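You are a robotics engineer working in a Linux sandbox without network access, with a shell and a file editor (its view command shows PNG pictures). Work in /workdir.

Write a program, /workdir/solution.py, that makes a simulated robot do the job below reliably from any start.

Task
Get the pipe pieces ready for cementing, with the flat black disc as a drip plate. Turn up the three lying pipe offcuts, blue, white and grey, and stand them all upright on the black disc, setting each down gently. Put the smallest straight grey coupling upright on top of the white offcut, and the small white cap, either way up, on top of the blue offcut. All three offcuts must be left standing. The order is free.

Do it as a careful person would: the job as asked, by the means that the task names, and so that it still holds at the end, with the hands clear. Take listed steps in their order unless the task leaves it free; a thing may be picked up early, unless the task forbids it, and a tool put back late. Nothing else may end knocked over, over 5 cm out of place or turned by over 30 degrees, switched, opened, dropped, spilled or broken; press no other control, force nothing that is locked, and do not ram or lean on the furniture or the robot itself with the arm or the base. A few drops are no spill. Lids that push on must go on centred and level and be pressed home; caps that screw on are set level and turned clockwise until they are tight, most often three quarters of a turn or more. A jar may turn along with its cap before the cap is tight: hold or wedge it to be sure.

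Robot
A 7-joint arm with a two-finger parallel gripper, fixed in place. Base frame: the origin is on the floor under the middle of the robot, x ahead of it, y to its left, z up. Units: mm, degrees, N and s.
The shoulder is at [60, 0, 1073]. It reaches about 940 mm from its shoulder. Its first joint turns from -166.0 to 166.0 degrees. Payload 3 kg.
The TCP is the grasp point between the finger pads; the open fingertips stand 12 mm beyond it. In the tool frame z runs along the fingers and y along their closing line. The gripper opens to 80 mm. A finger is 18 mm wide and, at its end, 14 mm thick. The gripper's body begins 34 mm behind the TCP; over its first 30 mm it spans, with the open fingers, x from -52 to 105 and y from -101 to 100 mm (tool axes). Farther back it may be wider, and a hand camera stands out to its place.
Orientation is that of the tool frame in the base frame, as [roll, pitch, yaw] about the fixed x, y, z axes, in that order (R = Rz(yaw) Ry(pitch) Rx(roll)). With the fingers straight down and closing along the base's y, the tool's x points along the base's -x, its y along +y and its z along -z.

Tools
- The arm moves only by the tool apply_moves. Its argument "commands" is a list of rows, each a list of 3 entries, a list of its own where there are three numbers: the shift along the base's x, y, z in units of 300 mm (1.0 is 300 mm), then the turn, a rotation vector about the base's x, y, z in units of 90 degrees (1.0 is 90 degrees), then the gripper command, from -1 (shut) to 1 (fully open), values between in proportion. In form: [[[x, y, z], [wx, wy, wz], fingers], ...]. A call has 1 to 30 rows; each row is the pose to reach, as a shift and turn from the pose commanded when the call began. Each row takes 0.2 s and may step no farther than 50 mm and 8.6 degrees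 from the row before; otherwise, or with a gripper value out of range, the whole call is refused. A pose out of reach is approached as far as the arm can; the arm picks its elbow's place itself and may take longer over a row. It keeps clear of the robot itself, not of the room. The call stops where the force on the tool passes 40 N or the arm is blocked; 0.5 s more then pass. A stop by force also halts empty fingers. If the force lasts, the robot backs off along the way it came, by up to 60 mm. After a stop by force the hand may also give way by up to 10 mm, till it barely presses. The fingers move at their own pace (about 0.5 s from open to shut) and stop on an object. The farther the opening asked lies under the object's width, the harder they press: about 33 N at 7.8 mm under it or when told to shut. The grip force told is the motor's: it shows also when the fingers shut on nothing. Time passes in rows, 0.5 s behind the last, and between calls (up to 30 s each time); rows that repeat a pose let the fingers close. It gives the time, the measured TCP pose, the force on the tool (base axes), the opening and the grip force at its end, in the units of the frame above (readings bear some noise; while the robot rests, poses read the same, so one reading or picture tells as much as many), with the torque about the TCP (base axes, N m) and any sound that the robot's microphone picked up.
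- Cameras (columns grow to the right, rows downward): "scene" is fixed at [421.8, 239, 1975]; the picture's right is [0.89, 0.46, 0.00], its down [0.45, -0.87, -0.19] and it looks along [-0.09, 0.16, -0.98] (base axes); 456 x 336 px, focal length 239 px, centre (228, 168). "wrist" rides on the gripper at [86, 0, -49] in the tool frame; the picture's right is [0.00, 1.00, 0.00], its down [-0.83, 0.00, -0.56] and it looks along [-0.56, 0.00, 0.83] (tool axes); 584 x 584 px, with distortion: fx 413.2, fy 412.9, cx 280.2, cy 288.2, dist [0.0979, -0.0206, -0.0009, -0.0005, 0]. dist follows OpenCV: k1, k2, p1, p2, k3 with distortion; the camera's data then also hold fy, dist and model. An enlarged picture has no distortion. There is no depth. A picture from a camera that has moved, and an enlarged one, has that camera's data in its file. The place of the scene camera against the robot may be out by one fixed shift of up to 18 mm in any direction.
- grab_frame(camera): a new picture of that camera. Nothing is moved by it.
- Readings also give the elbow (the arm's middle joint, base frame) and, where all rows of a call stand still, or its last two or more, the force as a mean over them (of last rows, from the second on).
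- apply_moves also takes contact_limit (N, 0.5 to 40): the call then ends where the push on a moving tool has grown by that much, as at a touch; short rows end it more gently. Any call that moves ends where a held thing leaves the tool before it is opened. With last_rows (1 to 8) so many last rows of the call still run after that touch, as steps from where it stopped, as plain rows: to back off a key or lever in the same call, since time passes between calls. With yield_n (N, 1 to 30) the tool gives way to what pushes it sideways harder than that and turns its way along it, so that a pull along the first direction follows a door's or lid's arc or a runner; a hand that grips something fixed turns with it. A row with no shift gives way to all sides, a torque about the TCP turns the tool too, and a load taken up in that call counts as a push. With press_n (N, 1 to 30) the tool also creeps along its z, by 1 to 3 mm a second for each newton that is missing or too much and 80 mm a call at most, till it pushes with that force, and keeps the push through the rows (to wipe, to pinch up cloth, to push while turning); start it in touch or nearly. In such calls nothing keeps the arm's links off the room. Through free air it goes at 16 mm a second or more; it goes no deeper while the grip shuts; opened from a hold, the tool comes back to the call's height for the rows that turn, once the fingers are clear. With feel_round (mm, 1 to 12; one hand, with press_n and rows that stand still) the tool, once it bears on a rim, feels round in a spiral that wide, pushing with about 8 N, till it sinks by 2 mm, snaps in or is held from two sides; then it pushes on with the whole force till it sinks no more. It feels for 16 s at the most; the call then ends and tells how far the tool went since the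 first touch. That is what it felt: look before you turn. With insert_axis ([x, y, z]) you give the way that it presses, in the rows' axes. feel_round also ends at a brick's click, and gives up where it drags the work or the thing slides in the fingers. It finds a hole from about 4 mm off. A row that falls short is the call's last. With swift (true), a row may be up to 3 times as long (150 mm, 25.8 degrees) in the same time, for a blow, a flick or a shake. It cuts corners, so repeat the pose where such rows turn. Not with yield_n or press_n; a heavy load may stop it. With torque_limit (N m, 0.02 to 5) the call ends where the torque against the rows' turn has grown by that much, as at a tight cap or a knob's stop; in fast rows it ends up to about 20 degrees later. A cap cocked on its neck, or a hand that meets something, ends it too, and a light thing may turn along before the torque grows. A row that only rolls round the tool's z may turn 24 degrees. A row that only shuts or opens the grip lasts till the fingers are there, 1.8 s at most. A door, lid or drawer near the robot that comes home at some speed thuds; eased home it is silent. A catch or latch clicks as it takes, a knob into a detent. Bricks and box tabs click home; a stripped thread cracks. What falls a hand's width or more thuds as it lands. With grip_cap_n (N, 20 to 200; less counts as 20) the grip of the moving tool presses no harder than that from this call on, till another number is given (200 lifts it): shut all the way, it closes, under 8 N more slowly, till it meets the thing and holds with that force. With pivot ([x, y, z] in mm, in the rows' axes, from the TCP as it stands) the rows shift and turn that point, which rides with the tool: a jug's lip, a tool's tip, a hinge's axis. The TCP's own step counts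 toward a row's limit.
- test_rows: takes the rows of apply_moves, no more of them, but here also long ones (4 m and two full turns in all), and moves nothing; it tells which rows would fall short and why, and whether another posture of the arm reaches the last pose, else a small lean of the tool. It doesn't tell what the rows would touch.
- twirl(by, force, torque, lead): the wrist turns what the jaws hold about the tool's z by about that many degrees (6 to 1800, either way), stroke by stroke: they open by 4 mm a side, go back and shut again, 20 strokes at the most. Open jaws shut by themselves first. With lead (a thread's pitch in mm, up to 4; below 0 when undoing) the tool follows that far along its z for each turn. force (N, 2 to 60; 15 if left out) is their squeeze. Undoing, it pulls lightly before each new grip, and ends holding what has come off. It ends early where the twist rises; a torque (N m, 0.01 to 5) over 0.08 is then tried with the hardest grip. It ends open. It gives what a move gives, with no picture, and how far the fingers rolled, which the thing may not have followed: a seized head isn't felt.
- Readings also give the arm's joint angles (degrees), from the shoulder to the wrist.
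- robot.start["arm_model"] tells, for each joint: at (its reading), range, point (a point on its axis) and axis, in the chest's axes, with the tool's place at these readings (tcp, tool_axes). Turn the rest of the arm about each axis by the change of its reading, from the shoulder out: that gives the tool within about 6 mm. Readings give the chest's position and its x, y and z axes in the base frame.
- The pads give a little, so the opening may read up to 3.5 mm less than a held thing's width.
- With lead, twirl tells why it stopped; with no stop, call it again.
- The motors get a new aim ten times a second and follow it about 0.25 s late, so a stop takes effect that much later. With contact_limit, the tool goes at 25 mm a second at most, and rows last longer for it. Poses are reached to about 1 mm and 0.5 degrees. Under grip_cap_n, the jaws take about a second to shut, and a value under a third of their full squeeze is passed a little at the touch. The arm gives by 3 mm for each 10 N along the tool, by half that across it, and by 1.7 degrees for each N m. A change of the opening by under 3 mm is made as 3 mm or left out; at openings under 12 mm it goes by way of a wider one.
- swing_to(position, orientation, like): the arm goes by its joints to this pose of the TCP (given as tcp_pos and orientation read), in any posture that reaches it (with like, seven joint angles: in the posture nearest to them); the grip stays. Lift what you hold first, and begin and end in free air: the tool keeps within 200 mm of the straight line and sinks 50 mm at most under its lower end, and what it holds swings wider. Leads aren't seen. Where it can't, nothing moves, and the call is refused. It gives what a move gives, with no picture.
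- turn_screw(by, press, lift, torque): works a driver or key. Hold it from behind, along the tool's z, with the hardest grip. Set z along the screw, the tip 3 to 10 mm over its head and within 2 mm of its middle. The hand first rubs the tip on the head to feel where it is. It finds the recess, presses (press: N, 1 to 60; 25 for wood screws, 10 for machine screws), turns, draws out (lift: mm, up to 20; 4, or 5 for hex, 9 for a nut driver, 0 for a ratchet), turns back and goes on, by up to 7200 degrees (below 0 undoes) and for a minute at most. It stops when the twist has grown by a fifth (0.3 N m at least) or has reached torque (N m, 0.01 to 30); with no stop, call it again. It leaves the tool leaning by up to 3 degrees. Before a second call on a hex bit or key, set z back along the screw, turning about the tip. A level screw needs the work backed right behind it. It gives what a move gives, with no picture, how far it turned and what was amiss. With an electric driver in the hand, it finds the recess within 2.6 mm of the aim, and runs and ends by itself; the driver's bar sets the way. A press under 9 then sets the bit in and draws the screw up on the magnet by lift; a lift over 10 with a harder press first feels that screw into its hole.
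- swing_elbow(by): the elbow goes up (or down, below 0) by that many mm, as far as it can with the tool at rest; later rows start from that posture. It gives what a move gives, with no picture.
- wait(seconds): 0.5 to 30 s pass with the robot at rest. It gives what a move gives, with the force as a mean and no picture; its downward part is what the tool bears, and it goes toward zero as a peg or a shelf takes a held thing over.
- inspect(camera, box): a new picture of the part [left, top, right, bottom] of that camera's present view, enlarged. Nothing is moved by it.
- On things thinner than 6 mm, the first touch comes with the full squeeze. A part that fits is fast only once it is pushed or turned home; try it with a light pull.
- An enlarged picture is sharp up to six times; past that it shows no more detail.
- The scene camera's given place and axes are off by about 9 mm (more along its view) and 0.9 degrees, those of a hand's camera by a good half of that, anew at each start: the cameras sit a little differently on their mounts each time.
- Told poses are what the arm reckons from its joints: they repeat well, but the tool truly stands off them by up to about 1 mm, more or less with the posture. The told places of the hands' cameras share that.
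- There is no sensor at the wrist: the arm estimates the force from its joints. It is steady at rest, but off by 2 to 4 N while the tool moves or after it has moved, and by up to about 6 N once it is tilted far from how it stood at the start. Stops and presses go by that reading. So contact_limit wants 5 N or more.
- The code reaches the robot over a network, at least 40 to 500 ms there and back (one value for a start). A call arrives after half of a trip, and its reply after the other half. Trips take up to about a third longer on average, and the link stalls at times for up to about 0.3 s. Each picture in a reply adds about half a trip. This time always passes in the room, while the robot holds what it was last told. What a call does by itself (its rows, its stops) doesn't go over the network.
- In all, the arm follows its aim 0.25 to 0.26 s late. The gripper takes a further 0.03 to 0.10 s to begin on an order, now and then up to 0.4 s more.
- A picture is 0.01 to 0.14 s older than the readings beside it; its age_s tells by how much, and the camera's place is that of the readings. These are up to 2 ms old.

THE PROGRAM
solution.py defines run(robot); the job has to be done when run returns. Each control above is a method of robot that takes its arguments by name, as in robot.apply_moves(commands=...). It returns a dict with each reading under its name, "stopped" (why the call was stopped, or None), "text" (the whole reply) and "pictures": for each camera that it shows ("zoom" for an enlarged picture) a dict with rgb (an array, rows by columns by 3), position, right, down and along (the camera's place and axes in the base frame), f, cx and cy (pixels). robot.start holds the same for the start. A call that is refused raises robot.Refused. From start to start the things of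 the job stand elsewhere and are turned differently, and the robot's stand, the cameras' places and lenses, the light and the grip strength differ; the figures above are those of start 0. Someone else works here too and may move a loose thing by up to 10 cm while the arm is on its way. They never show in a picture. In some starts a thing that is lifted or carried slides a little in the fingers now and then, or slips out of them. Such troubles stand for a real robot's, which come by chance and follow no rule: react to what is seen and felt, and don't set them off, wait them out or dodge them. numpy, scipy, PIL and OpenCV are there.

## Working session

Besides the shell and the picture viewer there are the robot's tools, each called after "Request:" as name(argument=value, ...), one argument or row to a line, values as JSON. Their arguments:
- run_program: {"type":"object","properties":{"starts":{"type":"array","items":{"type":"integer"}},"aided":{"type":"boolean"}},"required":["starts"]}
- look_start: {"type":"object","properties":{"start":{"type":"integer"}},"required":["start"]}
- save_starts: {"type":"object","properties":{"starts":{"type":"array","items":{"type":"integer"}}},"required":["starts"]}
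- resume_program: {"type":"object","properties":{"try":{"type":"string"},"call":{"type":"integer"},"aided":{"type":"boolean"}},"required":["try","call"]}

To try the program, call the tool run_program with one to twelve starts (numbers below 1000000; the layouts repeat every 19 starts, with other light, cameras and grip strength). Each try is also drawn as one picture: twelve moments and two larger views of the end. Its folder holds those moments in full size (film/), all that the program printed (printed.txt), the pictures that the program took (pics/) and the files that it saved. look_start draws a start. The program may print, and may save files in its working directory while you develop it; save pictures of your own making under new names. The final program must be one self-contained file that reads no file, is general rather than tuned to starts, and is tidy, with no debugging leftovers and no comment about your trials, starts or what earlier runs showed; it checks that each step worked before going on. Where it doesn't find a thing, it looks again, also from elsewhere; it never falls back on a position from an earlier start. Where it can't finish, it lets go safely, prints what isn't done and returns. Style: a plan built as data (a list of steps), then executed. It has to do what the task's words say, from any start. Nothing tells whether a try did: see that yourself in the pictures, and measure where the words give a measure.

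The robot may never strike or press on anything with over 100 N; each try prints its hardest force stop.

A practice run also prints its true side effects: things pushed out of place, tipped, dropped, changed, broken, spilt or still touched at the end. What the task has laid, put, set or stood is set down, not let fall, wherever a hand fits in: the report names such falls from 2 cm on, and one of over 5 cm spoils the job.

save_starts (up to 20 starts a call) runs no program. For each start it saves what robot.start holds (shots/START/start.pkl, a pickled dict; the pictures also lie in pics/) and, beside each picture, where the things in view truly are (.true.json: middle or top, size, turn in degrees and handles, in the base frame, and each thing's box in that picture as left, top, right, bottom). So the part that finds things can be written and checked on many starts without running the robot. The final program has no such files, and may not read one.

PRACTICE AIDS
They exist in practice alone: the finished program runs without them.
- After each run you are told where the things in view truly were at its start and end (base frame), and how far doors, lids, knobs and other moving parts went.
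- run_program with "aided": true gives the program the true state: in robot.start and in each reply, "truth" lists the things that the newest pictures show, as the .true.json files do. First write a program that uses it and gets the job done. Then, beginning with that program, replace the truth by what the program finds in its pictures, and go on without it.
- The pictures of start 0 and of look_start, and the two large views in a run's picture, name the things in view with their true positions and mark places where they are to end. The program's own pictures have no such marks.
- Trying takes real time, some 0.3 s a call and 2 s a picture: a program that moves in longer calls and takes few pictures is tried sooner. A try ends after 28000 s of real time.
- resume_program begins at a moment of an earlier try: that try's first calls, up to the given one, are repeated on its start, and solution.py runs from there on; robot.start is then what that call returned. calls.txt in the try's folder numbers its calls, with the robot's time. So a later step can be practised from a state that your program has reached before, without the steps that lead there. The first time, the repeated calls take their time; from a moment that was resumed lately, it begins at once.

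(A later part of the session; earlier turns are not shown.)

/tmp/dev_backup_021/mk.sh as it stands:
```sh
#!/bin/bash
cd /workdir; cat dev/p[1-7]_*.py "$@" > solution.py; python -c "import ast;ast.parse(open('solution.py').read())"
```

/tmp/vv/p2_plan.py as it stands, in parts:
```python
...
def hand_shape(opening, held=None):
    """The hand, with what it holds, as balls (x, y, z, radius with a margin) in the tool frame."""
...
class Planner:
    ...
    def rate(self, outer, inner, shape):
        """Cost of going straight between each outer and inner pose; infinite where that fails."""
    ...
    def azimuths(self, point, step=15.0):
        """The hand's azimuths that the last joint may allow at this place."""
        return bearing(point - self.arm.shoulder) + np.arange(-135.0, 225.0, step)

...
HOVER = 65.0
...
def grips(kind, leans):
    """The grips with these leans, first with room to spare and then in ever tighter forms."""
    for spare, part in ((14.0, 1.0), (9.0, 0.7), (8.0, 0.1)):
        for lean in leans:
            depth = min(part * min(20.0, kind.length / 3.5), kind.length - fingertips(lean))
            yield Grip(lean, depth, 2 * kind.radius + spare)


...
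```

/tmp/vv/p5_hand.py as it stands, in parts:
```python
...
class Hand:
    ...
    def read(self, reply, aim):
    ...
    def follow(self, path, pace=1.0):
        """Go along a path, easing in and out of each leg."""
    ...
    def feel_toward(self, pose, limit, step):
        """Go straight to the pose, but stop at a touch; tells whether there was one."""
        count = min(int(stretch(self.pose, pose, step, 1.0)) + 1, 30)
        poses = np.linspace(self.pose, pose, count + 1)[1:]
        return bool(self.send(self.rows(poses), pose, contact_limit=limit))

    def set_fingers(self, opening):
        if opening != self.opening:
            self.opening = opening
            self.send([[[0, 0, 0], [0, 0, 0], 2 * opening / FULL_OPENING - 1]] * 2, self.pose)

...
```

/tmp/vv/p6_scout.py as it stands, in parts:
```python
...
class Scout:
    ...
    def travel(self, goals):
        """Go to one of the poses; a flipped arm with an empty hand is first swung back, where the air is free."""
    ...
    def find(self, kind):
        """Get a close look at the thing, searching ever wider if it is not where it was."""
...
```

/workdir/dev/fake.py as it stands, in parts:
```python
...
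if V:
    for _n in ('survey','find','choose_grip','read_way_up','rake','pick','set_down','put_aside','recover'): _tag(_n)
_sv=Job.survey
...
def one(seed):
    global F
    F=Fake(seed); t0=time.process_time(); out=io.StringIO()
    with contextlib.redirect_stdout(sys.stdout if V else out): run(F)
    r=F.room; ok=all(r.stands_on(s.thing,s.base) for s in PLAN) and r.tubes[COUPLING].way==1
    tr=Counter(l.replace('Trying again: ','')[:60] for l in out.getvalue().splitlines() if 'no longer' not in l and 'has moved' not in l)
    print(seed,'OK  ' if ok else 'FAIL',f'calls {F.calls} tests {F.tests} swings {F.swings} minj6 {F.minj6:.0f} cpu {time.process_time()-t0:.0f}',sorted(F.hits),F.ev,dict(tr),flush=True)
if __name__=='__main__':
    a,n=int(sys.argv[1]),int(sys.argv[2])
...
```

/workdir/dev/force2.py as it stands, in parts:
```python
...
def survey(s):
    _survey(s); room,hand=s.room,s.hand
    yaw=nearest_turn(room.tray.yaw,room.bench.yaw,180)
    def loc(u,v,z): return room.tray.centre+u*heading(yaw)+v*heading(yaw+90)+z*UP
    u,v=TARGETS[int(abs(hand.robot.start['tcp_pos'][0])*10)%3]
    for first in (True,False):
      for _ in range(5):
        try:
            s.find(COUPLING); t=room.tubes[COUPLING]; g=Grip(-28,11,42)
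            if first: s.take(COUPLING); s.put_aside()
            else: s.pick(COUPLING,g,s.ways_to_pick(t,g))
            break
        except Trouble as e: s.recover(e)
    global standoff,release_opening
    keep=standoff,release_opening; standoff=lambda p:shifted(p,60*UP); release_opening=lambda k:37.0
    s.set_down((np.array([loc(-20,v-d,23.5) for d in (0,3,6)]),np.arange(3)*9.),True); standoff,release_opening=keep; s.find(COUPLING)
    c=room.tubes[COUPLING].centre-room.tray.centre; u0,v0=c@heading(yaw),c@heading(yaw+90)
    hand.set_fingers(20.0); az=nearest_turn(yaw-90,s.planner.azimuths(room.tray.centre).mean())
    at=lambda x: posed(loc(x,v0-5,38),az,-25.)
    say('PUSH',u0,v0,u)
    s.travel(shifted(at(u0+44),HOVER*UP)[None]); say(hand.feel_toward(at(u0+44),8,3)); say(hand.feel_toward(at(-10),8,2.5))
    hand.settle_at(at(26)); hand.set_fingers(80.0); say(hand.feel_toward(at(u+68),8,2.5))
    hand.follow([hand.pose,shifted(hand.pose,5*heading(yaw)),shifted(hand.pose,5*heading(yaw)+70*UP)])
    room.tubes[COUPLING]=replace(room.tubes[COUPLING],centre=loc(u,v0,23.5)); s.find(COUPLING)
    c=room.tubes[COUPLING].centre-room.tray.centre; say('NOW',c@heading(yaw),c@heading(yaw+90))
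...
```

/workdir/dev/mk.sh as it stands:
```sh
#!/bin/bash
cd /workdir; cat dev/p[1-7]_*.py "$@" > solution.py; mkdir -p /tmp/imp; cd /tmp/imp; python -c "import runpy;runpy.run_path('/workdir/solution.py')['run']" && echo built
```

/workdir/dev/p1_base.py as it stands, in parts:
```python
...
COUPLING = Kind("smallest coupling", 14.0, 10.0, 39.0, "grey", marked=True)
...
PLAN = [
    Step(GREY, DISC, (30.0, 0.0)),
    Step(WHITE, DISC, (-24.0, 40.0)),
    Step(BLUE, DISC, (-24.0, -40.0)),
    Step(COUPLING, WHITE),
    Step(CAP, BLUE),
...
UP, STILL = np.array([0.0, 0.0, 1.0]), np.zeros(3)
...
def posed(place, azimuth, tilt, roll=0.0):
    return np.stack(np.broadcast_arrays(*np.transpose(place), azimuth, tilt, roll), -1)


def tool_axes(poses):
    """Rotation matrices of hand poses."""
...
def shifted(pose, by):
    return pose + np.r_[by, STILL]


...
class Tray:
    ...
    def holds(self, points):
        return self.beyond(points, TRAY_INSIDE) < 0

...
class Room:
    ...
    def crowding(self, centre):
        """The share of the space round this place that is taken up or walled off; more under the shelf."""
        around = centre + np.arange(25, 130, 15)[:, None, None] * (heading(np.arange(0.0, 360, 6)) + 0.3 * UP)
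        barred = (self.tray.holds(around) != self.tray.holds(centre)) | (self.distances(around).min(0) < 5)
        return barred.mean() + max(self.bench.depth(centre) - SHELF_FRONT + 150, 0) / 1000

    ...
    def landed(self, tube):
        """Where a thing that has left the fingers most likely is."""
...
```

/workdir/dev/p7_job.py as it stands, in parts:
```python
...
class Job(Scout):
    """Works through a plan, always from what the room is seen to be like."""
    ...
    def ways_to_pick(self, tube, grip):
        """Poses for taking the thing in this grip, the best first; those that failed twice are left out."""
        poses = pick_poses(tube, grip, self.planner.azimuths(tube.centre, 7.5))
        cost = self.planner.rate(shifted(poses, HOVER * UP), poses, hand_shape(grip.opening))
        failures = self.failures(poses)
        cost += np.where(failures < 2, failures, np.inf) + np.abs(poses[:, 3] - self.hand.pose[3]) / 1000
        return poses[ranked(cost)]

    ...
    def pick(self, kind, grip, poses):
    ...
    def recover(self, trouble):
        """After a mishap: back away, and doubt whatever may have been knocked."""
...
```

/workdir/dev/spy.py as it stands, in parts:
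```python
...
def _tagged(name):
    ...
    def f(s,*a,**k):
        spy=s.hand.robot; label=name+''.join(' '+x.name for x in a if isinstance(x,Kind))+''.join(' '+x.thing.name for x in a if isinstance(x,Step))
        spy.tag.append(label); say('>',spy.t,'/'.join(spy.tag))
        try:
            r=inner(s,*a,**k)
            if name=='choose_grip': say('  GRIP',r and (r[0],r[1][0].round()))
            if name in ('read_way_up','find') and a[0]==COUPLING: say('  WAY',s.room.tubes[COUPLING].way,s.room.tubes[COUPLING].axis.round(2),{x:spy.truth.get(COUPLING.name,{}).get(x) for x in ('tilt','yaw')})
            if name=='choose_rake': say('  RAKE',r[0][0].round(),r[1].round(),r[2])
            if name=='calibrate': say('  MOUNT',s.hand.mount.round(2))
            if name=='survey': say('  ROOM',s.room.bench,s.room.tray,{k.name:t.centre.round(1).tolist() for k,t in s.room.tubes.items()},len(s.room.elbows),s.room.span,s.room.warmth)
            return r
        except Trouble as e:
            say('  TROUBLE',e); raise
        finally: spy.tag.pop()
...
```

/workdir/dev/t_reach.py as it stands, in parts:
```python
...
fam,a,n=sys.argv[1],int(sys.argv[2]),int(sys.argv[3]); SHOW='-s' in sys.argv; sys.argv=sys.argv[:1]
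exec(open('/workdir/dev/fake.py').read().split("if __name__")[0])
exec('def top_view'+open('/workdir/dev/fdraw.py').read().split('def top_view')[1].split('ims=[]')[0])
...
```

```bash
cd /workdir; for s in 402 403; do echo == $s; grep -nE "SOLVE|TRUTH|TROUBLE|MOUNT|> .*survey" runs/034_start$s/moves.txt | head -24 | cut -c1-200; done; cat dev/rep.py | head -40; python dev/rep.py runs/034_start40*
```

```text
== 402
1:> 0 survey
10:> 18.5 survey/find white cap
14:> 29.7 survey/calibrate
17:  SOLVE [ 0.    0.01 -7.04 -0.    0.    0.  ] [479.7 204.2 867.6] 0.88
18:  TRUTH moved white cap [480.0, 207.0, 868.0] -> [492.0, 160.0, 868.0] 0
20:  TRUTH moved white cap [492.0, 160.0, 868.0] -> [505.0, 112.0, 868.0] 0
22:  SOLVE [  2.79 -46.02 -31.73  -4.03   0.24   0.08] [460.4 222.2 888.1] 10.05
23:  TROUBLE the views for the camera's calibration disagree
24:  TROUBLE the views for the camera's calibration disagree
26:> 38.5 survey
35:> 57.6 survey/find white cap
39:> 68.8 survey/calibrate
42:  SOLVE [ 0.    0.07 -7.3  -0.    0.   -0.  ] [504.2 108.2 867.5] 0.91
45:  SOLVE [-0.09  0.23 -8.2  -0.14  0.23  0.01] [505.5 108.3 868.2] 1.03
49:  SOLVE [ 0.9  -1.82 -8.54 -0.04  0.24  0.01] [504.5 110.9 867.8] 1.07
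53:  SOLVE [ 0.99 -1.77 -9.41 -0.    0.2  -0.  ] [504.3 110.9 868.1] 1.47
54:  MOUNT [ 0.99 -1.77 -9.41 -0.    0.2  -0.  ]
== 403
1:> 0 survey
11:> 22.1 survey/find white cap
15:> 34.1 survey/calibrate
18:  SOLVE [ 0.02 -0.03  8.6   0.   -0.   -0.  ] [594.8 107.5 868.5] 1.08
21:  SOLVE [-0.02  1.35  8.28 -0.06  0.04  0.  ] [596.  106.4 868.7] 1.04
25:  SOLVE [ 5.41 -0.95  7.71  0.05  0.07  0.02] [598.3 112.2 868.3] 0.96
26:  TRUTH moved white cap [598.0, 112.0, 868.0] -> [632.0, 200.0, 868.0] 0
30:  SOLVE [ -4.16 -17.24  29.99  -5.43   1.72   3.38] [602.8 102.7 844.9] 14.77
31:  TROUBLE the views for the camera's calibration disagree
32:  TROUBLE the views for the camera's calibration disagree
34:> 61.1 survey
46:> 86.2 survey/find white cap
50:> 98.9 survey/calibrate
59:  SOLVE [ 0.02 -0.04  8.33  0.    0.    0.  ] [629.4 195.3 868.5] 1.04
62:  SOLVE [ 0.05  0.28  8.4   0.01  0.12 -0.  ] [630.  195.5 868.5] 1.05
66:  SOLVE [ 5.01 -0.82  8.1   0.06  0.15  0.01] [632.3 200.2 868.4] 1.01
69:  SOLVE [ 5.13 -0.34  7.56  0.19  0.15  0.  ] [632.2 200.4 868.7] 0.94
70:  MOUNT [ 5.13 -0.34  7.56  0.19  0.15  0.  ]
106:  TRUTH moved grey offcut [703.0, 503.0, 907.0] -> [700.0, 500.0, 907.0] 178
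# rep.py RUNS.. : weak spots in the logs
import sys,re,numpy as np
for run in sys.argv[1:]:
    tag='';pic='';out=[];t0=0;slow=[]
    for l in open(run+'/moves.txt'):
        w=l.split()
        if not w: continue
        if w[0]=='PIC': pic=w[1]; tag=' '.join(w[2:]).replace(' offcut','').replace('smallest ','')
        elif w[0] in('SIGHT','LOAD'):
            s=float(re.search(r's=([\d.]+)',l)[1]); e=re.search(r'err \[(.*?)\]',l); e=np.array(e[1].split(),float) if e else np.zeros(3)
            name=' '.join(w[1:3]).replace(' offcut','').replace('smallest ','')
            if w[0]=='LOAD':
                if s<0.47 or np.linalg.norm(e[:2])>3: out.append(f'{pic} [{tag}] LOAD {name} s={s} err={e}')
            elif w[4]=='no' and name.split()[-1] in tag or w[4]=='YES' and (np.linalg.norm(e[:2])>3 and 'disc' not in name or s<(0.46 if w[3]=='loose' else 0.54)):
                out.append(f'{pic} [{tag}] {name} '+' '.join(w[3:9])+f' err={e}')
        elif w[0] in('TROUBLE','TEST','RAKE'): out.append(l.strip()[:120])
        elif w[0]=='SOLVE' and float(w[-1])>2.6: out.append(l.strip())
    print('==',run); [print('  ',o) for o,p in zip(out,['']+out) if o!=p]
== runs/034_start400
   4 [survey/find white cap] white cap strict YES s=0.67 e=0.58 sh=1.00 col=True err=[ 1.3 -4.7  0. ]
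   37 [set_down blue] LOAD white cap s=0.44 err=[ 0.1 -0.2  0.1]
== runs/034_start401
   4 [survey/find white cap] white cap strict YES s=0.71 e=0.66 sh=1.00 col=True err=[4.3 0.4 0. ]
   14 [set_down black disc] grey strict YES s=0.55 e=0.23 sh=1.00 col=True err=[6.7 3.7 0. ]
   TROUBLE the white offcut is no longer in the fingers
   22 [find white] white strict no s=0.21 e=0.14 sh=1.00 col=None err=[-27.8 -11.   -4.8]
   23 [find white] white strict no s=0.22 e=0.23 sh=1.00 col=None err=[-47.6 -41.1  -4.8]
   TROUBLE found no place for the white offcut
   TROUBLE the white offcut is no longer in the fingers
   27 [find white] white strict no s=0.30 e=0.13 sh=1.00 col=None err=[-44.3 -24.7   0.2]
   TROUBLE found no place for the smallest coupling
   56 [set_down blue] LOAD white cap s=0.46 err=[-0.7  0.2 -0.5]
   TROUBLE the white cap is no longer in the fingers
   57 [find white cap] white cap strict no s=0.41 e=0.19 sh=1.00 col=None err=[5.1 2.2 8.1]
   64 [find white cap] coupling strict YES s=0.53 e=0.55 sh=1.00 col=True err=[ 0.2  1.5 -0.5]
== runs/034_start402
   4 [survey/find white cap] white cap strict YES s=0.72 e=0.63 sh=1.00 col=True err=[-0.5 -3.8  0. ]
   SOLVE [  2.79 -46.02 -31.73  -4.03   0.24   0.08] [460.4 222.2 888.1] 10.05
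   TROUBLE the views for the camera's calibration disagree
   11 [survey/find white cap] white cap strict YES s=0.68 e=0.66 sh=1.00 col=True err=[-0.2 -4.6  0. ]
== runs/034_start403
   4 [survey/find white cap] white cap strict YES s=0.67 e=0.66 sh=1.00 col=True err=[-3.4 -4.7  0. ]
   SOLVE [ -4.16 -17.24  29.99  -5.43   1.72   3.38] [602.8 102.7 844.9] 14.77
   TROUBLE the views for the camera's calibration disagree
   13 [survey/find white cap] white cap strict YES s=0.70 e=0.69 sh=1.00 col=True err=[-1.   5.5  0. ]
== runs/034_start404
   38 [set_down blue] LOAD white cap s=0.44 err=[-0.1  0.4 -0.7]
== runs/034_start405
   14 [set_down black disc] grey strict YES s=0.53 e=0.34 sh=1.00 col=True err=[-1.3 -0.3  0. ]
```

```bash
cd /workdir; grep -nE "^>|TRUTH|TROUBLE|GRIP|LOAD" runs/034_start401/moves.txt | cut -c1-170 | sed -n 1,110p
```

```text
1:> 0 survey
10:> 20.7 survey/find white cap
14:> 32.5 survey/calibrate
31:> 61.5 find grey offcut
35:> 81.0 choose_grip grey offcut grey offcut
36:  GRIP (Grip(lean=42, depth=20.0, opening=46.0, askew=False), array([ 541., -279.,  877.,   -0.,  -48.,    0.]))
37:> 81.0 pick grey offcut
47:> 99.9 set_down black disc
49:  LOAD grey offcut s=0.58 change=[-1.   0.1  0.8] 0.0 err [-0.1  0.1 -1.2] tilt 90/90
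56:  LOAD grey offcut s=0.53 change=[-0.4  0.   0.3] 0.0 err [ 1.1  0.4 -1.1] tilt 0/180
59:  LOAD grey offcut s=0.56 change=[-0.3 -0.   0.5] 0.0 err [ 1.2  0.6 -1.1] tilt 0/180
66:> 129.4 find white offcut
71:> 137.4 choose_grip white offcut white offcut
72:  GRIP (Grip(lean=42, depth=20.0, opening=46.0, askew=False), array([ 541., -110.,  877.,   -0.,  -48.,    0.]))
73:> 137.4 pick white offcut
84:  TROUBLE the white offcut is no longer in the fingers
85:> 155.9 recover
87:> 157.8 find white cap
93:> 164.3 find white offcut
97:> 169.4 choose_grip white offcut white offcut
98:  GRIP (Grip(lean=42, depth=20.0, opening=46.0, askew=False), array([ 540., -110.,  877.,   -1.,  -48.,    0.]))
99:> 169.4 pick white offcut
108:> 183.9 set_down black disc
110:  LOAD white offcut s=0.69 change=[-0.9 -0.1  0.1] 0.0 err [ 0.1  0.7 -0.9] tilt 90/90
113:  TROUBLE the white offcut is no longer in the fingers
114:> 192.7 recover
115:> 192.7 find black disc
121:> 198.8 find white offcut
142:> 241.0 choose_grip white offcut white offcut
143:  GRIP (Grip(lean=90, depth=20.0, opening=46.0, askew=False), array([ 731., -124.,  875.,  186.,    0.,    0.]))
144:> 241.0 pick white offcut
161:> 277.5 set_down black disc
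163:  LOAD white offcut s=0.53 change=[-0.9 -0.8 -3.7] 4.6 err [ 0.6  0.5 -1.3] tilt 95/95
164:  TROUBLE found no place for the white offcut
165:> 278.9 put_aside
166:> 278.9 put_aside/set_down
167:  LOAD white offcut s=0.53 change=[ 0.  0. -0.] 0.0 err [ 0.6  0.5 -1.3] tilt 95/95
172:  TROUBLE the white offcut is no longer in the fingers
173:  TROUBLE the white offcut is no longer in the fingers
174:> 293.6 recover
175:> 293.6 find white offcut
183:> 306.5 choose_grip white offcut white offcut
184:  GRIP (Grip(lean=42, depth=20.0, opening=46.0, askew=False), array([ 623., -232.,  877., -149.,  -48.,    0.]))
185:> 306.5 pick white offcut
200:> 337.9 set_down black disc
202:  LOAD white offcut s=0.74 change=[-0.9  0.  -0.2] 0.0 err [-0.8  0.1 -0.5] tilt 90/90
210:  LOAD white offcut s=0.63 change=[-0.  -0.   0.3] 0.0 err [-0.1  0.5 -1.1] tilt 0/179
213:  LOAD white offcut s=0.63 change=[-0.  -0.   0.3] 0.0 err [ 0.2  0.1 -0.9] tilt 0/180
220:> 374.2 find white offcut
225:> 380.6 find blue offcut
229:> 387.0 choose_grip blue offcut blue offcut
230:  GRIP (Grip(lean=42, depth=20.0, opening=46.0, askew=False), array([ 541., -451.,  877.,   -0.,  -48.,    0.]))
231:> 387.0 pick blue offcut
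240:> 401.4 set_down black disc
242:  LOAD blue offcut s=0.83 change=[-1.6  0.2  1.1] 0.0 err [ 0.7 -0.4 -2.2] tilt 90/90
249:  LOAD blue offcut s=0.78 change=[-0.3  0.1 -0.3] 0.0 err [ 0.9  1.  -0.3] tilt 0/180
252:  LOAD blue offcut s=0.77 change=[ 0.  -0.1 -0. ] 0.0 err [1.2 0.7 0.4] tilt 0/180
259:> 431.2 find smallest coupling
270:> 447.5 choose_grip smallest coupling smallest coupling
271:  GRIP (Grip(lean=25, depth=11.142857142857142, opening=42.0, askew=False), array([582., 351., 892., 124.,  25.,   0.]))
272:> 447.5 pick smallest coupling
282:> 466.6 set_down white offcut
284:  LOAD smallest coupling s=0.51 change=[0.6 1.4 1.3] 0.0 err [ 0.4 -0.8 -0.9] tilt 0/0
285:  TROUBLE found no place for the smallest coupling
286:> 468.0 put_aside
287:> 468.0 put_aside/set_down
288:  LOAD smallest coupling s=0.51 change=[-0.1  0.   0. ] 0.0 err [ 0.4 -0.8 -0.9] tilt 0/0
294:  LOAD smallest coupling s=0.62 change=[-1.  -0.8  0.1] 0.0 err [ 0.7 -0.8 -0.9] tilt 0/1
297:  LOAD smallest coupling s=0.56 change=[-0.5  0.   0.4] 0.0 err [ 0.8 -0.6 -1.2] tilt 0/1
304:> 497.9 find smallest coupling
310:> 504.6 choose_grip smallest coupling smallest coupling
311:  GRIP (Grip(lean=-38, depth=11.142857142857142, opening=42.0, askew=False), array([ 638., -129.,  888.,  -58.,  -38.,    0.]))
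312:> 504.6 pick smallest coupling
327:> 533.5 set_down white offcut
329:  LOAD smallest coupling s=0.49 change=[-1.2 -0.5  1.2] 0.0 err [-0.2  0.9 -1.8] tilt 0/1
337:  LOAD smallest coupling s=0.53 change=[-0.2 -0.   0. ] 0.0 err [ 1.   0.8 -2. ] tilt 0/0
341:  LOAD smallest coupling s=0.50 change=[-0.1  0.  -0.1] 0.0 err [ 0.5 -0.  -1.4] tilt 0/1
348:> 578.7 find smallest coupling
358:> 591.5 find white cap
362:> 597.5 choose_grip white cap white cap
363:  GRIP (Grip(lean=-38, depth=np.float64(-1.497082321211586), opening=48.0, askew=False), array([ 437., -165.,  877.,   -9.,  -38.,    0.]))
364:> 597.5 pick white cap
374:> 617.2 set_down blue offcut
376:  LOAD white cap s=0.46 change=[0.2 0.1 0.8] 0.0 err [-0.7  0.2 -0.5] tilt 1/1
378:  TROUBLE the white cap is no longer in the fingers
379:> 621.7 recover
381:> 623.6 find white cap
389:> 636.5 choose_grip white cap white cap
390:  GRIP (Grip(lean=-38, depth=np.float64(-1.497082321211586), opening=48.0, askew=False), array([ 453., -167.,  877.,  -38.,  -38.,    0.]))
391:> 636.5 pick white cap
400:> 651.4 set_down blue offcut
402:  LOAD white cap s=0.49 change=[-0.3  0.   0.5] 0.0 err [-0.4  0.8 -1. ] tilt 0/0
409:  LOAD white cap s=0.53 change=[ 0.1 -0.1  0.1] 0.0 err [ 1.  -0.1 -0.4] tilt 0/0
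412:  LOAD white cap s=0.54 change=[-0.  -0.1 -0. ] 0.0 err [ 1.6  0.8 -0.2] tilt 0/0
420:> 685.1 find white cap
```

View /workdir/runs/034_start401/film.png

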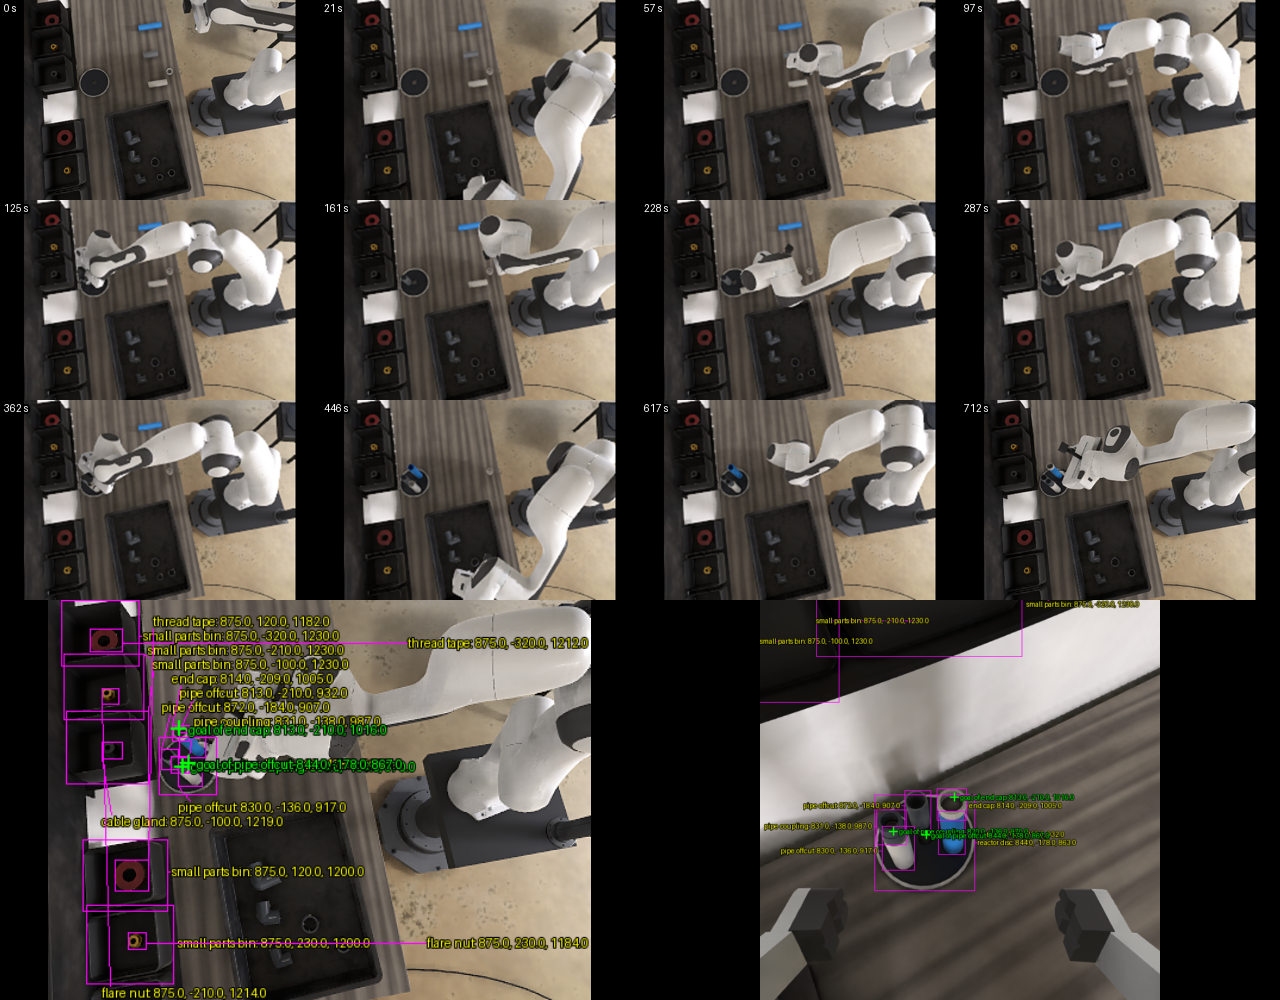

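```bash
cd /workdir; f=runs/034_start401/moves.txt; for r in 80,84 106,113 158,172 371,378; do sed -n ${r}p $f | cut -c1-260; echo; done
```

```text
     149.2 4 [540.1, -109.9, 922.7] [179.9, -47.9, 179.8] [2.0, -1.1, -0.9] 46.0 [-10, 31, 0, 98, -7, 99, -8]  
     152.0 10 [539.1, -110.6, 877.3] [179.9, -47.9, 179.8] [1.0, -1.1, -1.5] 46.0 [-10, 35, 0, 99, -7, 94, -7]  
     153.9 2 [539.1, -110.6, 877.5] [179.8, -48.1, 179.8] [1.1, -2.5, -1.7] 31.5 [-10, 35, 0, 99, -7, 94, -7]  
     155.9 4 [540.8, -110.2, 904.4] [179.8, -48.0, 179.9] [3.0, -1.4, -0.7] 0.0 [-10, 32, 0, 98, -7, 97, -7] stopped in row 4: the held thing left the tool; the commanded pose is now the measured one [('stopped in row 4', 'the held thing left the tool; the com
  TROUBLE the white offcut is no longer in the fingers

     182.1 2 [538.8, -109.7, 877.5] [179.8, -47.9, 179.1] [2.0, -1.5, -1.8] 31.2 [-10, 35, 0, 99, -6, 94, -7]  
     183.9 4 [539.5, -109.8, 902.2] [179.8, -47.9, 179.1] [1.4, -1.7, -1.7] 31.2 [-10, 32, 0, 98, -6, 97, -7]  
> 183.9 set_down black disc
  PIC 20 set_down black disc
  LOAD white offcut s=0.69 change=[-0.9 -0.1  0.1] 0.0 err [ 0.1  0.7 -0.9] tilt 90/90
     188.4 5 [538.7, -109.9, 962.4] [179.8, -47.9, 179.1] [0.9, -1.0, -2.0] 31.2 [-10, 28, 0, 97, -6, 103, -8]  
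     192.7 24 [724.0, -148.2, 1006.5] [-179.9, 17.9, -154.5] [-0.2, 0.4, 1.5] 0.0 [-22, 20, 8, 106, 13, 41, -49] stopped in row 18: the held thing left the tool; the commanded pose is now the measured one [('heard', 'thud'), ('stopped in row 18', 'the held thi
  TROUBLE the white offcut is no longer in the fingers

     274.3 10 [730.9, -124.9, 875.1] [-179.9, 0.1, 4.0] [0.4, -0.1, 0.6] 46.0 [-23, 38, 15, 95, -12, 49, -188]  
     275.8 2 [730.6, -124.9, 875.4] [180.0, -0.3, 4.0] [1.9, -1.5, -0.3] 30.8 [-23, 37, 15, 96, -12, 48, -188]  
     277.5 4 [731.2, -124.2, 900.2] [-179.9, 0.2, 4.0] [1.5, 0.3, -0.7] 30.8 [-24, 35, 15, 95, -11, 51, -188]  
> 277.5 set_down black disc
  PIC 26 set_down black disc
  LOAD white offcut s=0.53 change=[-0.9 -0.8 -3.7] 4.6 err [ 0.6  0.5 -1.3] tilt 95/95
  TROUBLE found no place for the white offcut
> 278.9 put_aside
> 278.9 put_aside/set_down
  LOAD white offcut s=0.53 change=[ 0.  0. -0.] 0.0 err [ 0.6  0.5 -1.3] tilt 95/95
     282.6 3 [730.9, -124.1, 914.9] [-179.9, 0.2, 4.0] [2.0, 0.5, -1.6] 30.8 [-24, 34, 16, 95, -11, 53, -188]  
     287.0 18 [694.1, -170.6, 923.2] [-179.9, 1.7, -65.3] [1.1, 0.4, -2.0] 30.8 [-20, 29, 5, 101, -1, 52, -129]  
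     291.5 18 [657.0, -215.5, 930.7] [179.8, 3.0, -135.5] [1.2, 1.3, -0.1] 30.8 [-13, 24, -8, 108, 8, 48, -70]  
     293.6 18 [642.1, -234.7, 933.6] [179.8, 3.9, -162.2] [1.0, 0.5, -1.1] 0.0 [-10, 22, -13, 111, 10, 45, -47] stopped in row 8: the held thing left the tool; the commanded pose is now the measured one [('stopped in row 8', 'the held thing left the tool; the 
  TROUBLE the white offcut is no longer in the fingers

     614.0 10 [434.9, -166.3, 877.1] [179.8, -37.7, 171.3] [0.4, 0.7, -1.0] 47.9 [-23, 16, 2, 127, -8, 74, -7]  
     615.5 2 [434.9, -166.2, 877.3] [179.8, -37.7, 171.3] [0.6, 1.1, -0.9] 32.7 [-23, 16, 2, 127, -8, 74, -7]  
     617.2 4 [436.4, -165.7, 902.2] [-179.6, -38.2, 170.9] [2.2, -0.9, -0.9] 32.7 [-22, 14, 2, 126, -8, 78, -7]  
> 617.2 set_down blue offcut
  PIC 56 set_down blue offcut
  LOAD white cap s=0.46 change=[0.2 0.1 0.8] 0.0 err [-0.7  0.2 -0.5] tilt 1/1
     621.7 22 [474.6, -169.7, 917.5] [-179.8, -38.2, -168.7] [1.3, -0.7, -1.0] 0.0 [-20, 16, 4, 121, -18, 79, -17] stopped in row 6: the held thing left the tool; the commanded pose is now the measured one [('stopped in row 6', 'the held thing left the tool; t
  TROUBLE the white cap is no longer in the fingers
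```

```bash
cd /workdir; cat > dev/force3.py <<'EOF'
# dev only: lay the coupling down in the tray, to practise getting it out again
PLAN[:]=[PLAN[1],PLAN[3]]
_survey3=Job.survey
def lay(s):
    room,hand=s.room,s.hand; rng=np.random.default_rng(int(abs(hand.robot.start['tcp_pos'][0])*10))
    for _ in range(5):
        try:
            s.find(COUPLING); t=room.tubes[COUPLING]
            for g in grips(COUPLING,(-30,-38,-22)):
                p=s.ways_to_pick(t,g)
                if len(p): break
            s.pick(COUPLING,g,p); break
        except Trouble as e: s.recover(e)
    else: raise RuntimeError('no pick')
    c=t.centre+rng.normal(size=(600,3))*(30,30,0)+3*UP
    poses=posed(c,rng.choice(s.planner.azimuths(t.centre),600),g.lean+rng.choice((58.,-50.),600)); poses[:,:3]-=tool_axes(poses)@hand.held.centre
    cost=s.planner.rate(shifted(poses,HOVER*UP),poses,hand_shape(44.,hand.held))
    ok=np.isfinite(cost)&room.tray.holds(c); poses,c=poses[ok],c[ok]
    order=np.argsort([-room.crowding(x) for x in c]); say('LAY options',len(order))
    goal=s.travel(shifted(poses[order],HOVER*UP)); hand.feel_toward(shifted(goal,-HOVER*UP),6,3.)
    (h,)=hand.load; hand.held=None; hand.set_fingers(44.); hand.follow([hand.pose,goal],0.5)
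    room.tubes[COUPLING]=room.landed(h); room.doubtful.add(COUPLING); say('LAID',h.centre.round(),h.axis.round(2))
def survey(s):
    _survey3(s)
    try: lay(s)
    except Trouble as e: raise RuntimeError(e)
Job.survey=survey
MOST_MISHAPS=8
EOF
cat > /tmp/chk3.py <<'EOF'
import sys; sys.argv=['x']
exec(open('/workdir/dev/fake.py').read().split("if __name__")[0])
say=print
exec(open('/workdir/dev/force3.py').read().replace("hand.robot.start","hand.robot.start"))
for s in range(4): one(s)
EOF
python /tmp/chk3.py | cut -c1-300; sed -i "s/say('  RAKE',r\[0\]\[0\].round(),r\[1\].round(),r\[2\])/say('  RAKE',r[0][0].round(),r[1].round(),r[2:])/; s/if name=='choose_grip': say/if name in ('choose_grip','choose_askew_grip'): say/; s/'choose_grip','read_way_up','rake'/'choose_grip','choose_askew_grip','let_go','read_way_up','rake'/" dev/spy.py; dev/mk.sh dev/spy.py dev/force3.py
```

```text
0 FAIL calls 36 tests 12 swings 0 minj6 42 cpu 3 [] ['moved white offcut', 'slip smallest coupling'] {'LAY options 0': 1, "Stopped early: RuntimeError(Unreachable('found no clear way'": 1, 'Not done: the white offcut is not seen standing on the black': 1, 'Not done: the smallest coupling is not seen
1 FAIL calls 49 tests 12 swings 0 minj6 45 cpu 4 [] [] {'LAY options 0': 1, "Stopped early: RuntimeError(Unreachable('found no clear way'": 1, 'Not done: the white offcut is not seen standing on the black': 1, 'Not done: the smallest coupling is not seen standing on the ': 1}
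2 OK   calls 144 tests 29 swings 1 minj6 18 cpu 12 [] ['moved smallest coupling'] {'LAY options 1': 1, 'LAID [657. 348. 887.] [-0.18 -0.83  0.53]': 1}
3 FAIL calls 36 tests 14 swings 0 minj6 35 cpu 4 [] ['moved smallest coupling'] {"Stopped early: IndexError('index 0 is out of bounds for axis": 1, 'Not done: the white offcut is not seen standing on the black': 1, 'Not done: the smallest coupling is not seen standing on the ': 1}
built
```

```bash
cd /workdir; python - <<'EOF'
s=open('dev/force3.py').read()
s=s.replace("(-30,-38,-22)","(-45,-38,-30,-22,-10,10)").replace("600","1500").replace("(30,30,0)+3*UP","(45,45,0)+4*UP").replace("(58.,-50.)","(48.,-48.)")
s=s.replace("            for g in grips(COUPLING,(-45,-38,-30,-22,-10,10)):","            for g in sorted(grips(COUPLING,(-45,-38,-30,-22,-10,10)),key=lambda g:g.lean):")
open('dev/force3.py','w').write(s)
EOF
sed -i 's/range(4): one/range(8): one/' /tmp/chk3.py; python /tmp/chk3.py | cut -c1-260; dev/mk.sh dev/spy.py dev/force3.py
```

```text
0 FAIL calls 36 tests 12 swings 0 minj6 42 cpu 3 [] ['moved white offcut', 'slip smallest coupling'] {'LAY options 12': 1, 'Not done: the white offcut is not seen standing on the black': 1, 'Not done: the smallest coupling is not seen standing on the ': 1}
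1 OK   calls 156 tests 31 swings 0 minj6 9 cpu 11 [] [] {'LAY options 6': 1, 'LAID [154. 762. 888.] [ 0.68 -0.29  0.67]': 1}
2 OK   calls 158 tests 33 swings 0 minj6 25 cpu 20 ['hand'] ['moved smallest coupling', 'rake', 'rake'] {'LAY options 36': 1, 'LAID [586. 369. 888.] [-0.16 -0.73  0.67]': 1}
3 FAIL calls 36 tests 14 swings 0 minj6 35 cpu 4 [] ['moved smallest coupling'] {"Stopped early: IndexError('index 0 is out of bounds for axis": 1, 'Not done: the white offcut is not seen standing on the black': 1, 'Not done: the smallest coupling is not seen 
4 OK   calls 187 tests 33 swings 0 minj6 25 cpu 25 ['hand'] ['rake', 'rake', 'rake'] {'LAY options 9': 1, 'LAID [130. 755. 888.] [ 0.6  -0.43  0.67]': 1}
5 OK   calls 134 tests 26 swings 1 minj6 19 cpu 12 [] ['rake'] {'LAY options 36': 1, 'LAID [167. 551. 888.] [0.47 0.58 0.67]': 1}
6 OK   calls 150 tests 30 swings 0 minj6 26 cpu 14 [] ['rake'] {'LAY options 7': 1, 'LAID [194. 527. 888.] [0.63 0.4  0.67]': 1}
7 OK   calls 108 tests 22 swings 0 minj6 34 cpu 12 [] [] {'LAY options 14': 1, 'LAID [632. 369. 888.] [ 0.39 -0.63  0.67]': 1}
built
```

Request:
run_program(
  starts=[410,411,412,413,414],
  aided=true,
)

```text
start 410: the program ran to its end; ended at 380 s after 247 calls; force stops 0; side effects: none; picture: runs/035_start410/film.png
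truly, at the start (base frame, mm): pipe offcut middle [368.0, 283.0, 875.0], turned -45.0 degrees; reactor disc middle [631.0, 275.0, 863.0], turned -13.0 degrees; pipe coupling middle [92.0, 659.0, 884.0], turned -136.0 degrees; pipe offcut middle [495.0, 170.0, 875.0], turned -45.0 degrees; pipe offcut middle [597.0, 32.0, 875.0], turned -45.0 degrees; end cap middle [544.0, 98.0, 868.0], turned -137.0 degrees
truly, at the end (base frame, mm): pipe offcut middle [592.0, 301.0, 917.0], turned 59.0 degrees; reactor disc middle [631.0, 275.0, 863.0], turned -13.0 degrees; pipe coupling middle [594.0, 301.0, 987.0], turned -120.0 degrees; pipe offcut middle [495.0, 170.0, 875.0], turned -45.0 degrees; pipe offcut middle [597.0, 32.0, 875.0], turned -45.0 degrees; end cap middle [544.0, 98.0, 868.0], turned -137.0 degrees; flare nut middle [696.0, 470.0, 1214.0], turned 101.0 degrees; small parts bin middle [696.0, 470.0, 1230.0], turned -135.0 degrees; cable gland middle [619.0, 548.0, 1219.0], turned 168.0 degrees; small parts bin middle [619.0, 548.0, 1230.0], turned -135.0 degrees; thread tape middle [774.0, 393.0, 1212.0], turned -19.0 degrees; small parts bin middle [774.0, 393.0, 1230.0], turned -135.0 degrees; thread tape middle [463.0, 704.0, 1182.0], turned 169.0 degrees; small parts bin middle [463.0, 704.0, 1200.0], turned -135.0 degrees; pipe elbow middle [311.0, 588.0, 883.0], turned -122.0 degrees
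robot time 379.5 pictures 41

start 411: the program ran to its end; ended at 785 s after 475 calls; force stops 0; side effects: none; picture: runs/035_start411/film.png
truly, at the start (base frame, mm): pipe offcut middle [510.0, -110.0, 875.0], turned -90.0 degrees; reactor disc middle [684.0, -300.0, 863.0], turned 41.0 degrees; pipe coupling middle [581.0, 350.0, 884.0], turned 178.0 degrees; pipe offcut middle [520.0, -280.0, 875.0], turned -90.0 degrees; pipe offcut middle [495.0, -450.0, 875.0], turned -90.0 degrees; end cap middle [425.0, 19.0, 868.0], turned 79.0 degrees; pipe coupling middle [591.0, 279.0, 892.0], turned -176.0 degrees; parts tray middle [620.0, 220.0, 915.0], turned -177.0 degrees; small parts bin middle [875.0, 230.0, 1200.0], turned 180.0 degrees; pipe coupling middle [523.0, 340.0, 887.0], turned -166.0 degrees; small parts bin middle [875.0, 120.0, 1200.0], turned 180.0 degrees; thread tape middle [875.0, 120.0, 1182.0], turned 124.0 degrees; pipe elbow middle [688.0, 238.0, 880.0], turned 177.0 degrees; pipe elbow middle [686.0, 145.0, 883.0], turned -167.0 degrees; pipe elbow middle [674.0, 343.0, 877.0], turned -171.0 degrees
truly, at the end (base frame, mm): pipe offcut middle [680.0, -253.0, 917.0], turned 7.0 degrees; reactor disc middle [684.0, -300.0, 863.0], turned 41.0 degrees; pipe coupling middle [681.0, -256.0, 987.0], turned 98.0 degrees; pipe offcut middle [520.0, -280.0, 875.0], turned -90.0 degrees; pipe offcut middle [495.0, -450.0, 875.0], turned -90.0 degrees; end cap middle [425.0, 19.0, 868.0], turned 79.0 degrees; flare nut middle [875.0, -210.0, 1214.0], turned 56.0 degrees; small parts bin middle [875.0, -210.0, 1230.0], turned 180.0 degrees; cable gland middle [875.0, -100.0, 1219.0], turned 123.0 degrees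; small parts bin middle [875.0, -100.0, 1230.0], turned 180.0 degrees; thread tape middle [875.0, 120.0, 1182.0], turned 124.0 degrees; small parts bin middle [875.0, 120.0, 1200.0], turned 180.0 degrees
Trying again: the white cap was not found.
Trying again: the views for the camera's calibration disagree.
Trying again: the smallest coupling met something as it was drawn.
robot time 784.9 pictures 82

start 412: the program ran to its end; ended at 100 s after 59 calls; force stops 0; side effects: coupling tipped; picture: runs/035_start412/film.png
truly, at the start (base frame, mm): pipe offcut middle [474.0, 248.0, 875.0], turned -45.0 degrees; reactor disc middle [795.0, 259.0, 863.0], turned -105.0 degrees; pipe coupling middle [198.0, 623.0, 884.0], turned -136.0 degrees; pipe offcut middle [601.0, 134.0, 875.0], turned -45.0 degrees; pipe offcut middle [704.0, -3.0, 875.0], turned -45.0 degrees; end cap middle [638.0, 217.0, 868.0], turned -42.0 degrees
truly, at the end (base frame, mm): pipe offcut middle [474.0, 248.0, 875.0], turned -45.0 degrees; reactor disc middle [795.0, 259.0, 863.0], turned -105.0 degrees; pipe coupling middle [121.0, 576.0, 879.0], turned 131.0 degrees; pipe offcut middle [601.0, 134.0, 875.0], turned -45.0 degrees; pipe offcut middle [704.0, -3.0, 875.0], turned -45.0 degrees; end cap middle [638.0, 217.0, 868.0], turned -42.0 degrees; pipe coupling middle [164.0, 575.0, 887.0], turned -120.0 degrees; pipe coupling middle [255.0, 580.0, 892.0], turned -131.0 degrees; pipe elbow middle [268.0, 684.0, 877.0], turned -126.0 degrees; parts tray middle [318.0, 559.0, 915.0], turned -132.0 degrees; pipe elbow middle [354.0, 620.0, 880.0], turned -138.0 degrees; pipe elbow middle [418.0, 553.0, 883.0], turned -122.0 degrees; small parts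 bin middle [491.0, 746.0, 1200.0], turned -135.0 degrees; thread tape middle [569.0, 668.0, 1182.0], turned 169.0 degrees; small parts bin middle [569.0, 668.0, 1200.0], turned -135.0 degrees
Stopped early: RuntimeError(Knock('the smallest coupling is no longer in the fingers')).
Not done: the white offcut is not seen standing on the black disc.
Not done: the smallest coupling is not seen standing on the white offcut.
robot time 100.3 pictures 11

start 413: the program ran to its end; ended at 808 s after 450 calls; force stops 0; side effects: none; picture: runs/035_start413/film.png
truly, at the start (base frame, mm): pipe offcut middle [297.0, 354.0, 875.0], turned -45.0 degrees; reactor disc middle [757.0, 323.0, 863.0], turned -133.0 degrees; pipe coupling middle [21.0, 729.0, 884.0], turned -136.0 degrees; pipe offcut middle [424.0, 240.0, 875.0], turned -45.0 degrees; pipe offcut middle [527.0, 103.0, 875.0], turned -45.0 degrees; end cap middle [488.0, 325.0, 868.0], turned -153.0 degrees; parts tray middle [141.0, 665.0, 915.0], turned -132.0 degrees; pipe elbow middle [241.0, 659.0, 883.0], turned -122.0 degrees; pipe coupling middle [79.0, 686.0, 892.0], turned -131.0 degrees; small parts bin middle [548.0, 619.0, 1230.0], turned -135.0 degrees; cable gland middle [548.0, 619.0, 1219.0], turned 168.0 degrees; pipe elbow middle [177.0, 726.0, 880.0], turned -138.0 degrees; pipe coupling middle [-12.0, 681.0, 887.0], turned -121.0 degrees; pipe elbow middle [92.0, 790.0, 877.0], turned -126.0 degrees
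truly, at the end (base frame, mm): pipe offcut middle [720.0, 348.0, 917.0], turned -95.0 degrees; reactor disc middle [757.0, 323.0, 863.0], turned -133.0 degrees; pipe coupling middle [722.0, 347.0, 987.0], turned -59.0 degrees; pipe offcut middle [424.0, 240.0, 875.0], turned -45.0 degrees; pipe offcut middle [527.0, 103.0, 875.0], turned -45.0 degrees; end cap middle [488.0, 325.0, 868.0], turned -153.0 degrees; thread tape middle [703.0, 463.0, 1212.0], turned -19.0 degrees; small parts bin middle [703.0, 463.0, 1230.0], turned -135.0 degrees; flare nut middle [626.0, 541.0, 1214.0], turned 101.0 degrees; small parts bin middle [626.0, 541.0, 1230.0], turned -135.0 degrees
Trying again: the white offcut is no longer in the fingers.
Trying again: the white offcut is no longer in the fingers.
Trying again: the white offcut is no longer in the fingers.
Trying again: the smallest coupling is still out of the fingers' reach.
Trying again: the smallest coupling is no longer in the fingers.
robot time 807.7 pictures 65

start 414: the program ran to its end; ended at 653 s after 350 calls; force stops 0; side effects: none; picture: runs/035_start414/film.png
truly, at the start (base frame, mm): pipe offcut middle [560.0, -160.0, 875.0], turned -90.0 degrees; reactor disc middle [818.0, -453.0, 863.0], turned 117.0 degrees; pipe coupling middle [631.0, 301.0, 884.0], turned 179.0 degrees; pipe offcut middle [570.0, -330.0, 875.0], turned -90.0 degrees; pipe offcut middle [545.0, -500.0, 875.0], turned -90.0 degrees; end cap middle [650.0, -327.0, 868.0], turned -34.0 degrees; small parts bin middle [925.0, -150.0, 1230.0], turned -180.0 degrees; cable gland middle [925.0, -150.0, 1219.0], turned 123.0 degrees; small parts bin middle [925.0, -260.0, 1230.0], turned -180.0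 degrees; flare nut middle [925.0, -260.0, 1214.0], turned 56.0 degrees; small parts bin middle [925.0, 70.0, 1200.0], turned -180.0 degrees; thread tape middle [925.0, 70.0, 1182.0], turned 124.0 degrees
truly, at the end (base frame, mm): pipe offcut middle [818.0, -407.0, 917.0], turned -58.0 degrees; reactor disc middle [818.0, -453.0, 863.0], turned 117.0 degrees; pipe coupling middle [818.0, -409.0, 987.0], turned 35.0 degrees; pipe offcut middle [570.0, -330.0, 875.0], turned -90.0 degrees; pipe offcut middle [545.0, -500.0, 875.0], turned -90.0 degrees; end cap middle [650.0, -327.0, 868.0], turned -34.0 degrees
Trying again: the smallest coupling has moved.
robot time 652.6 pictures 59
```

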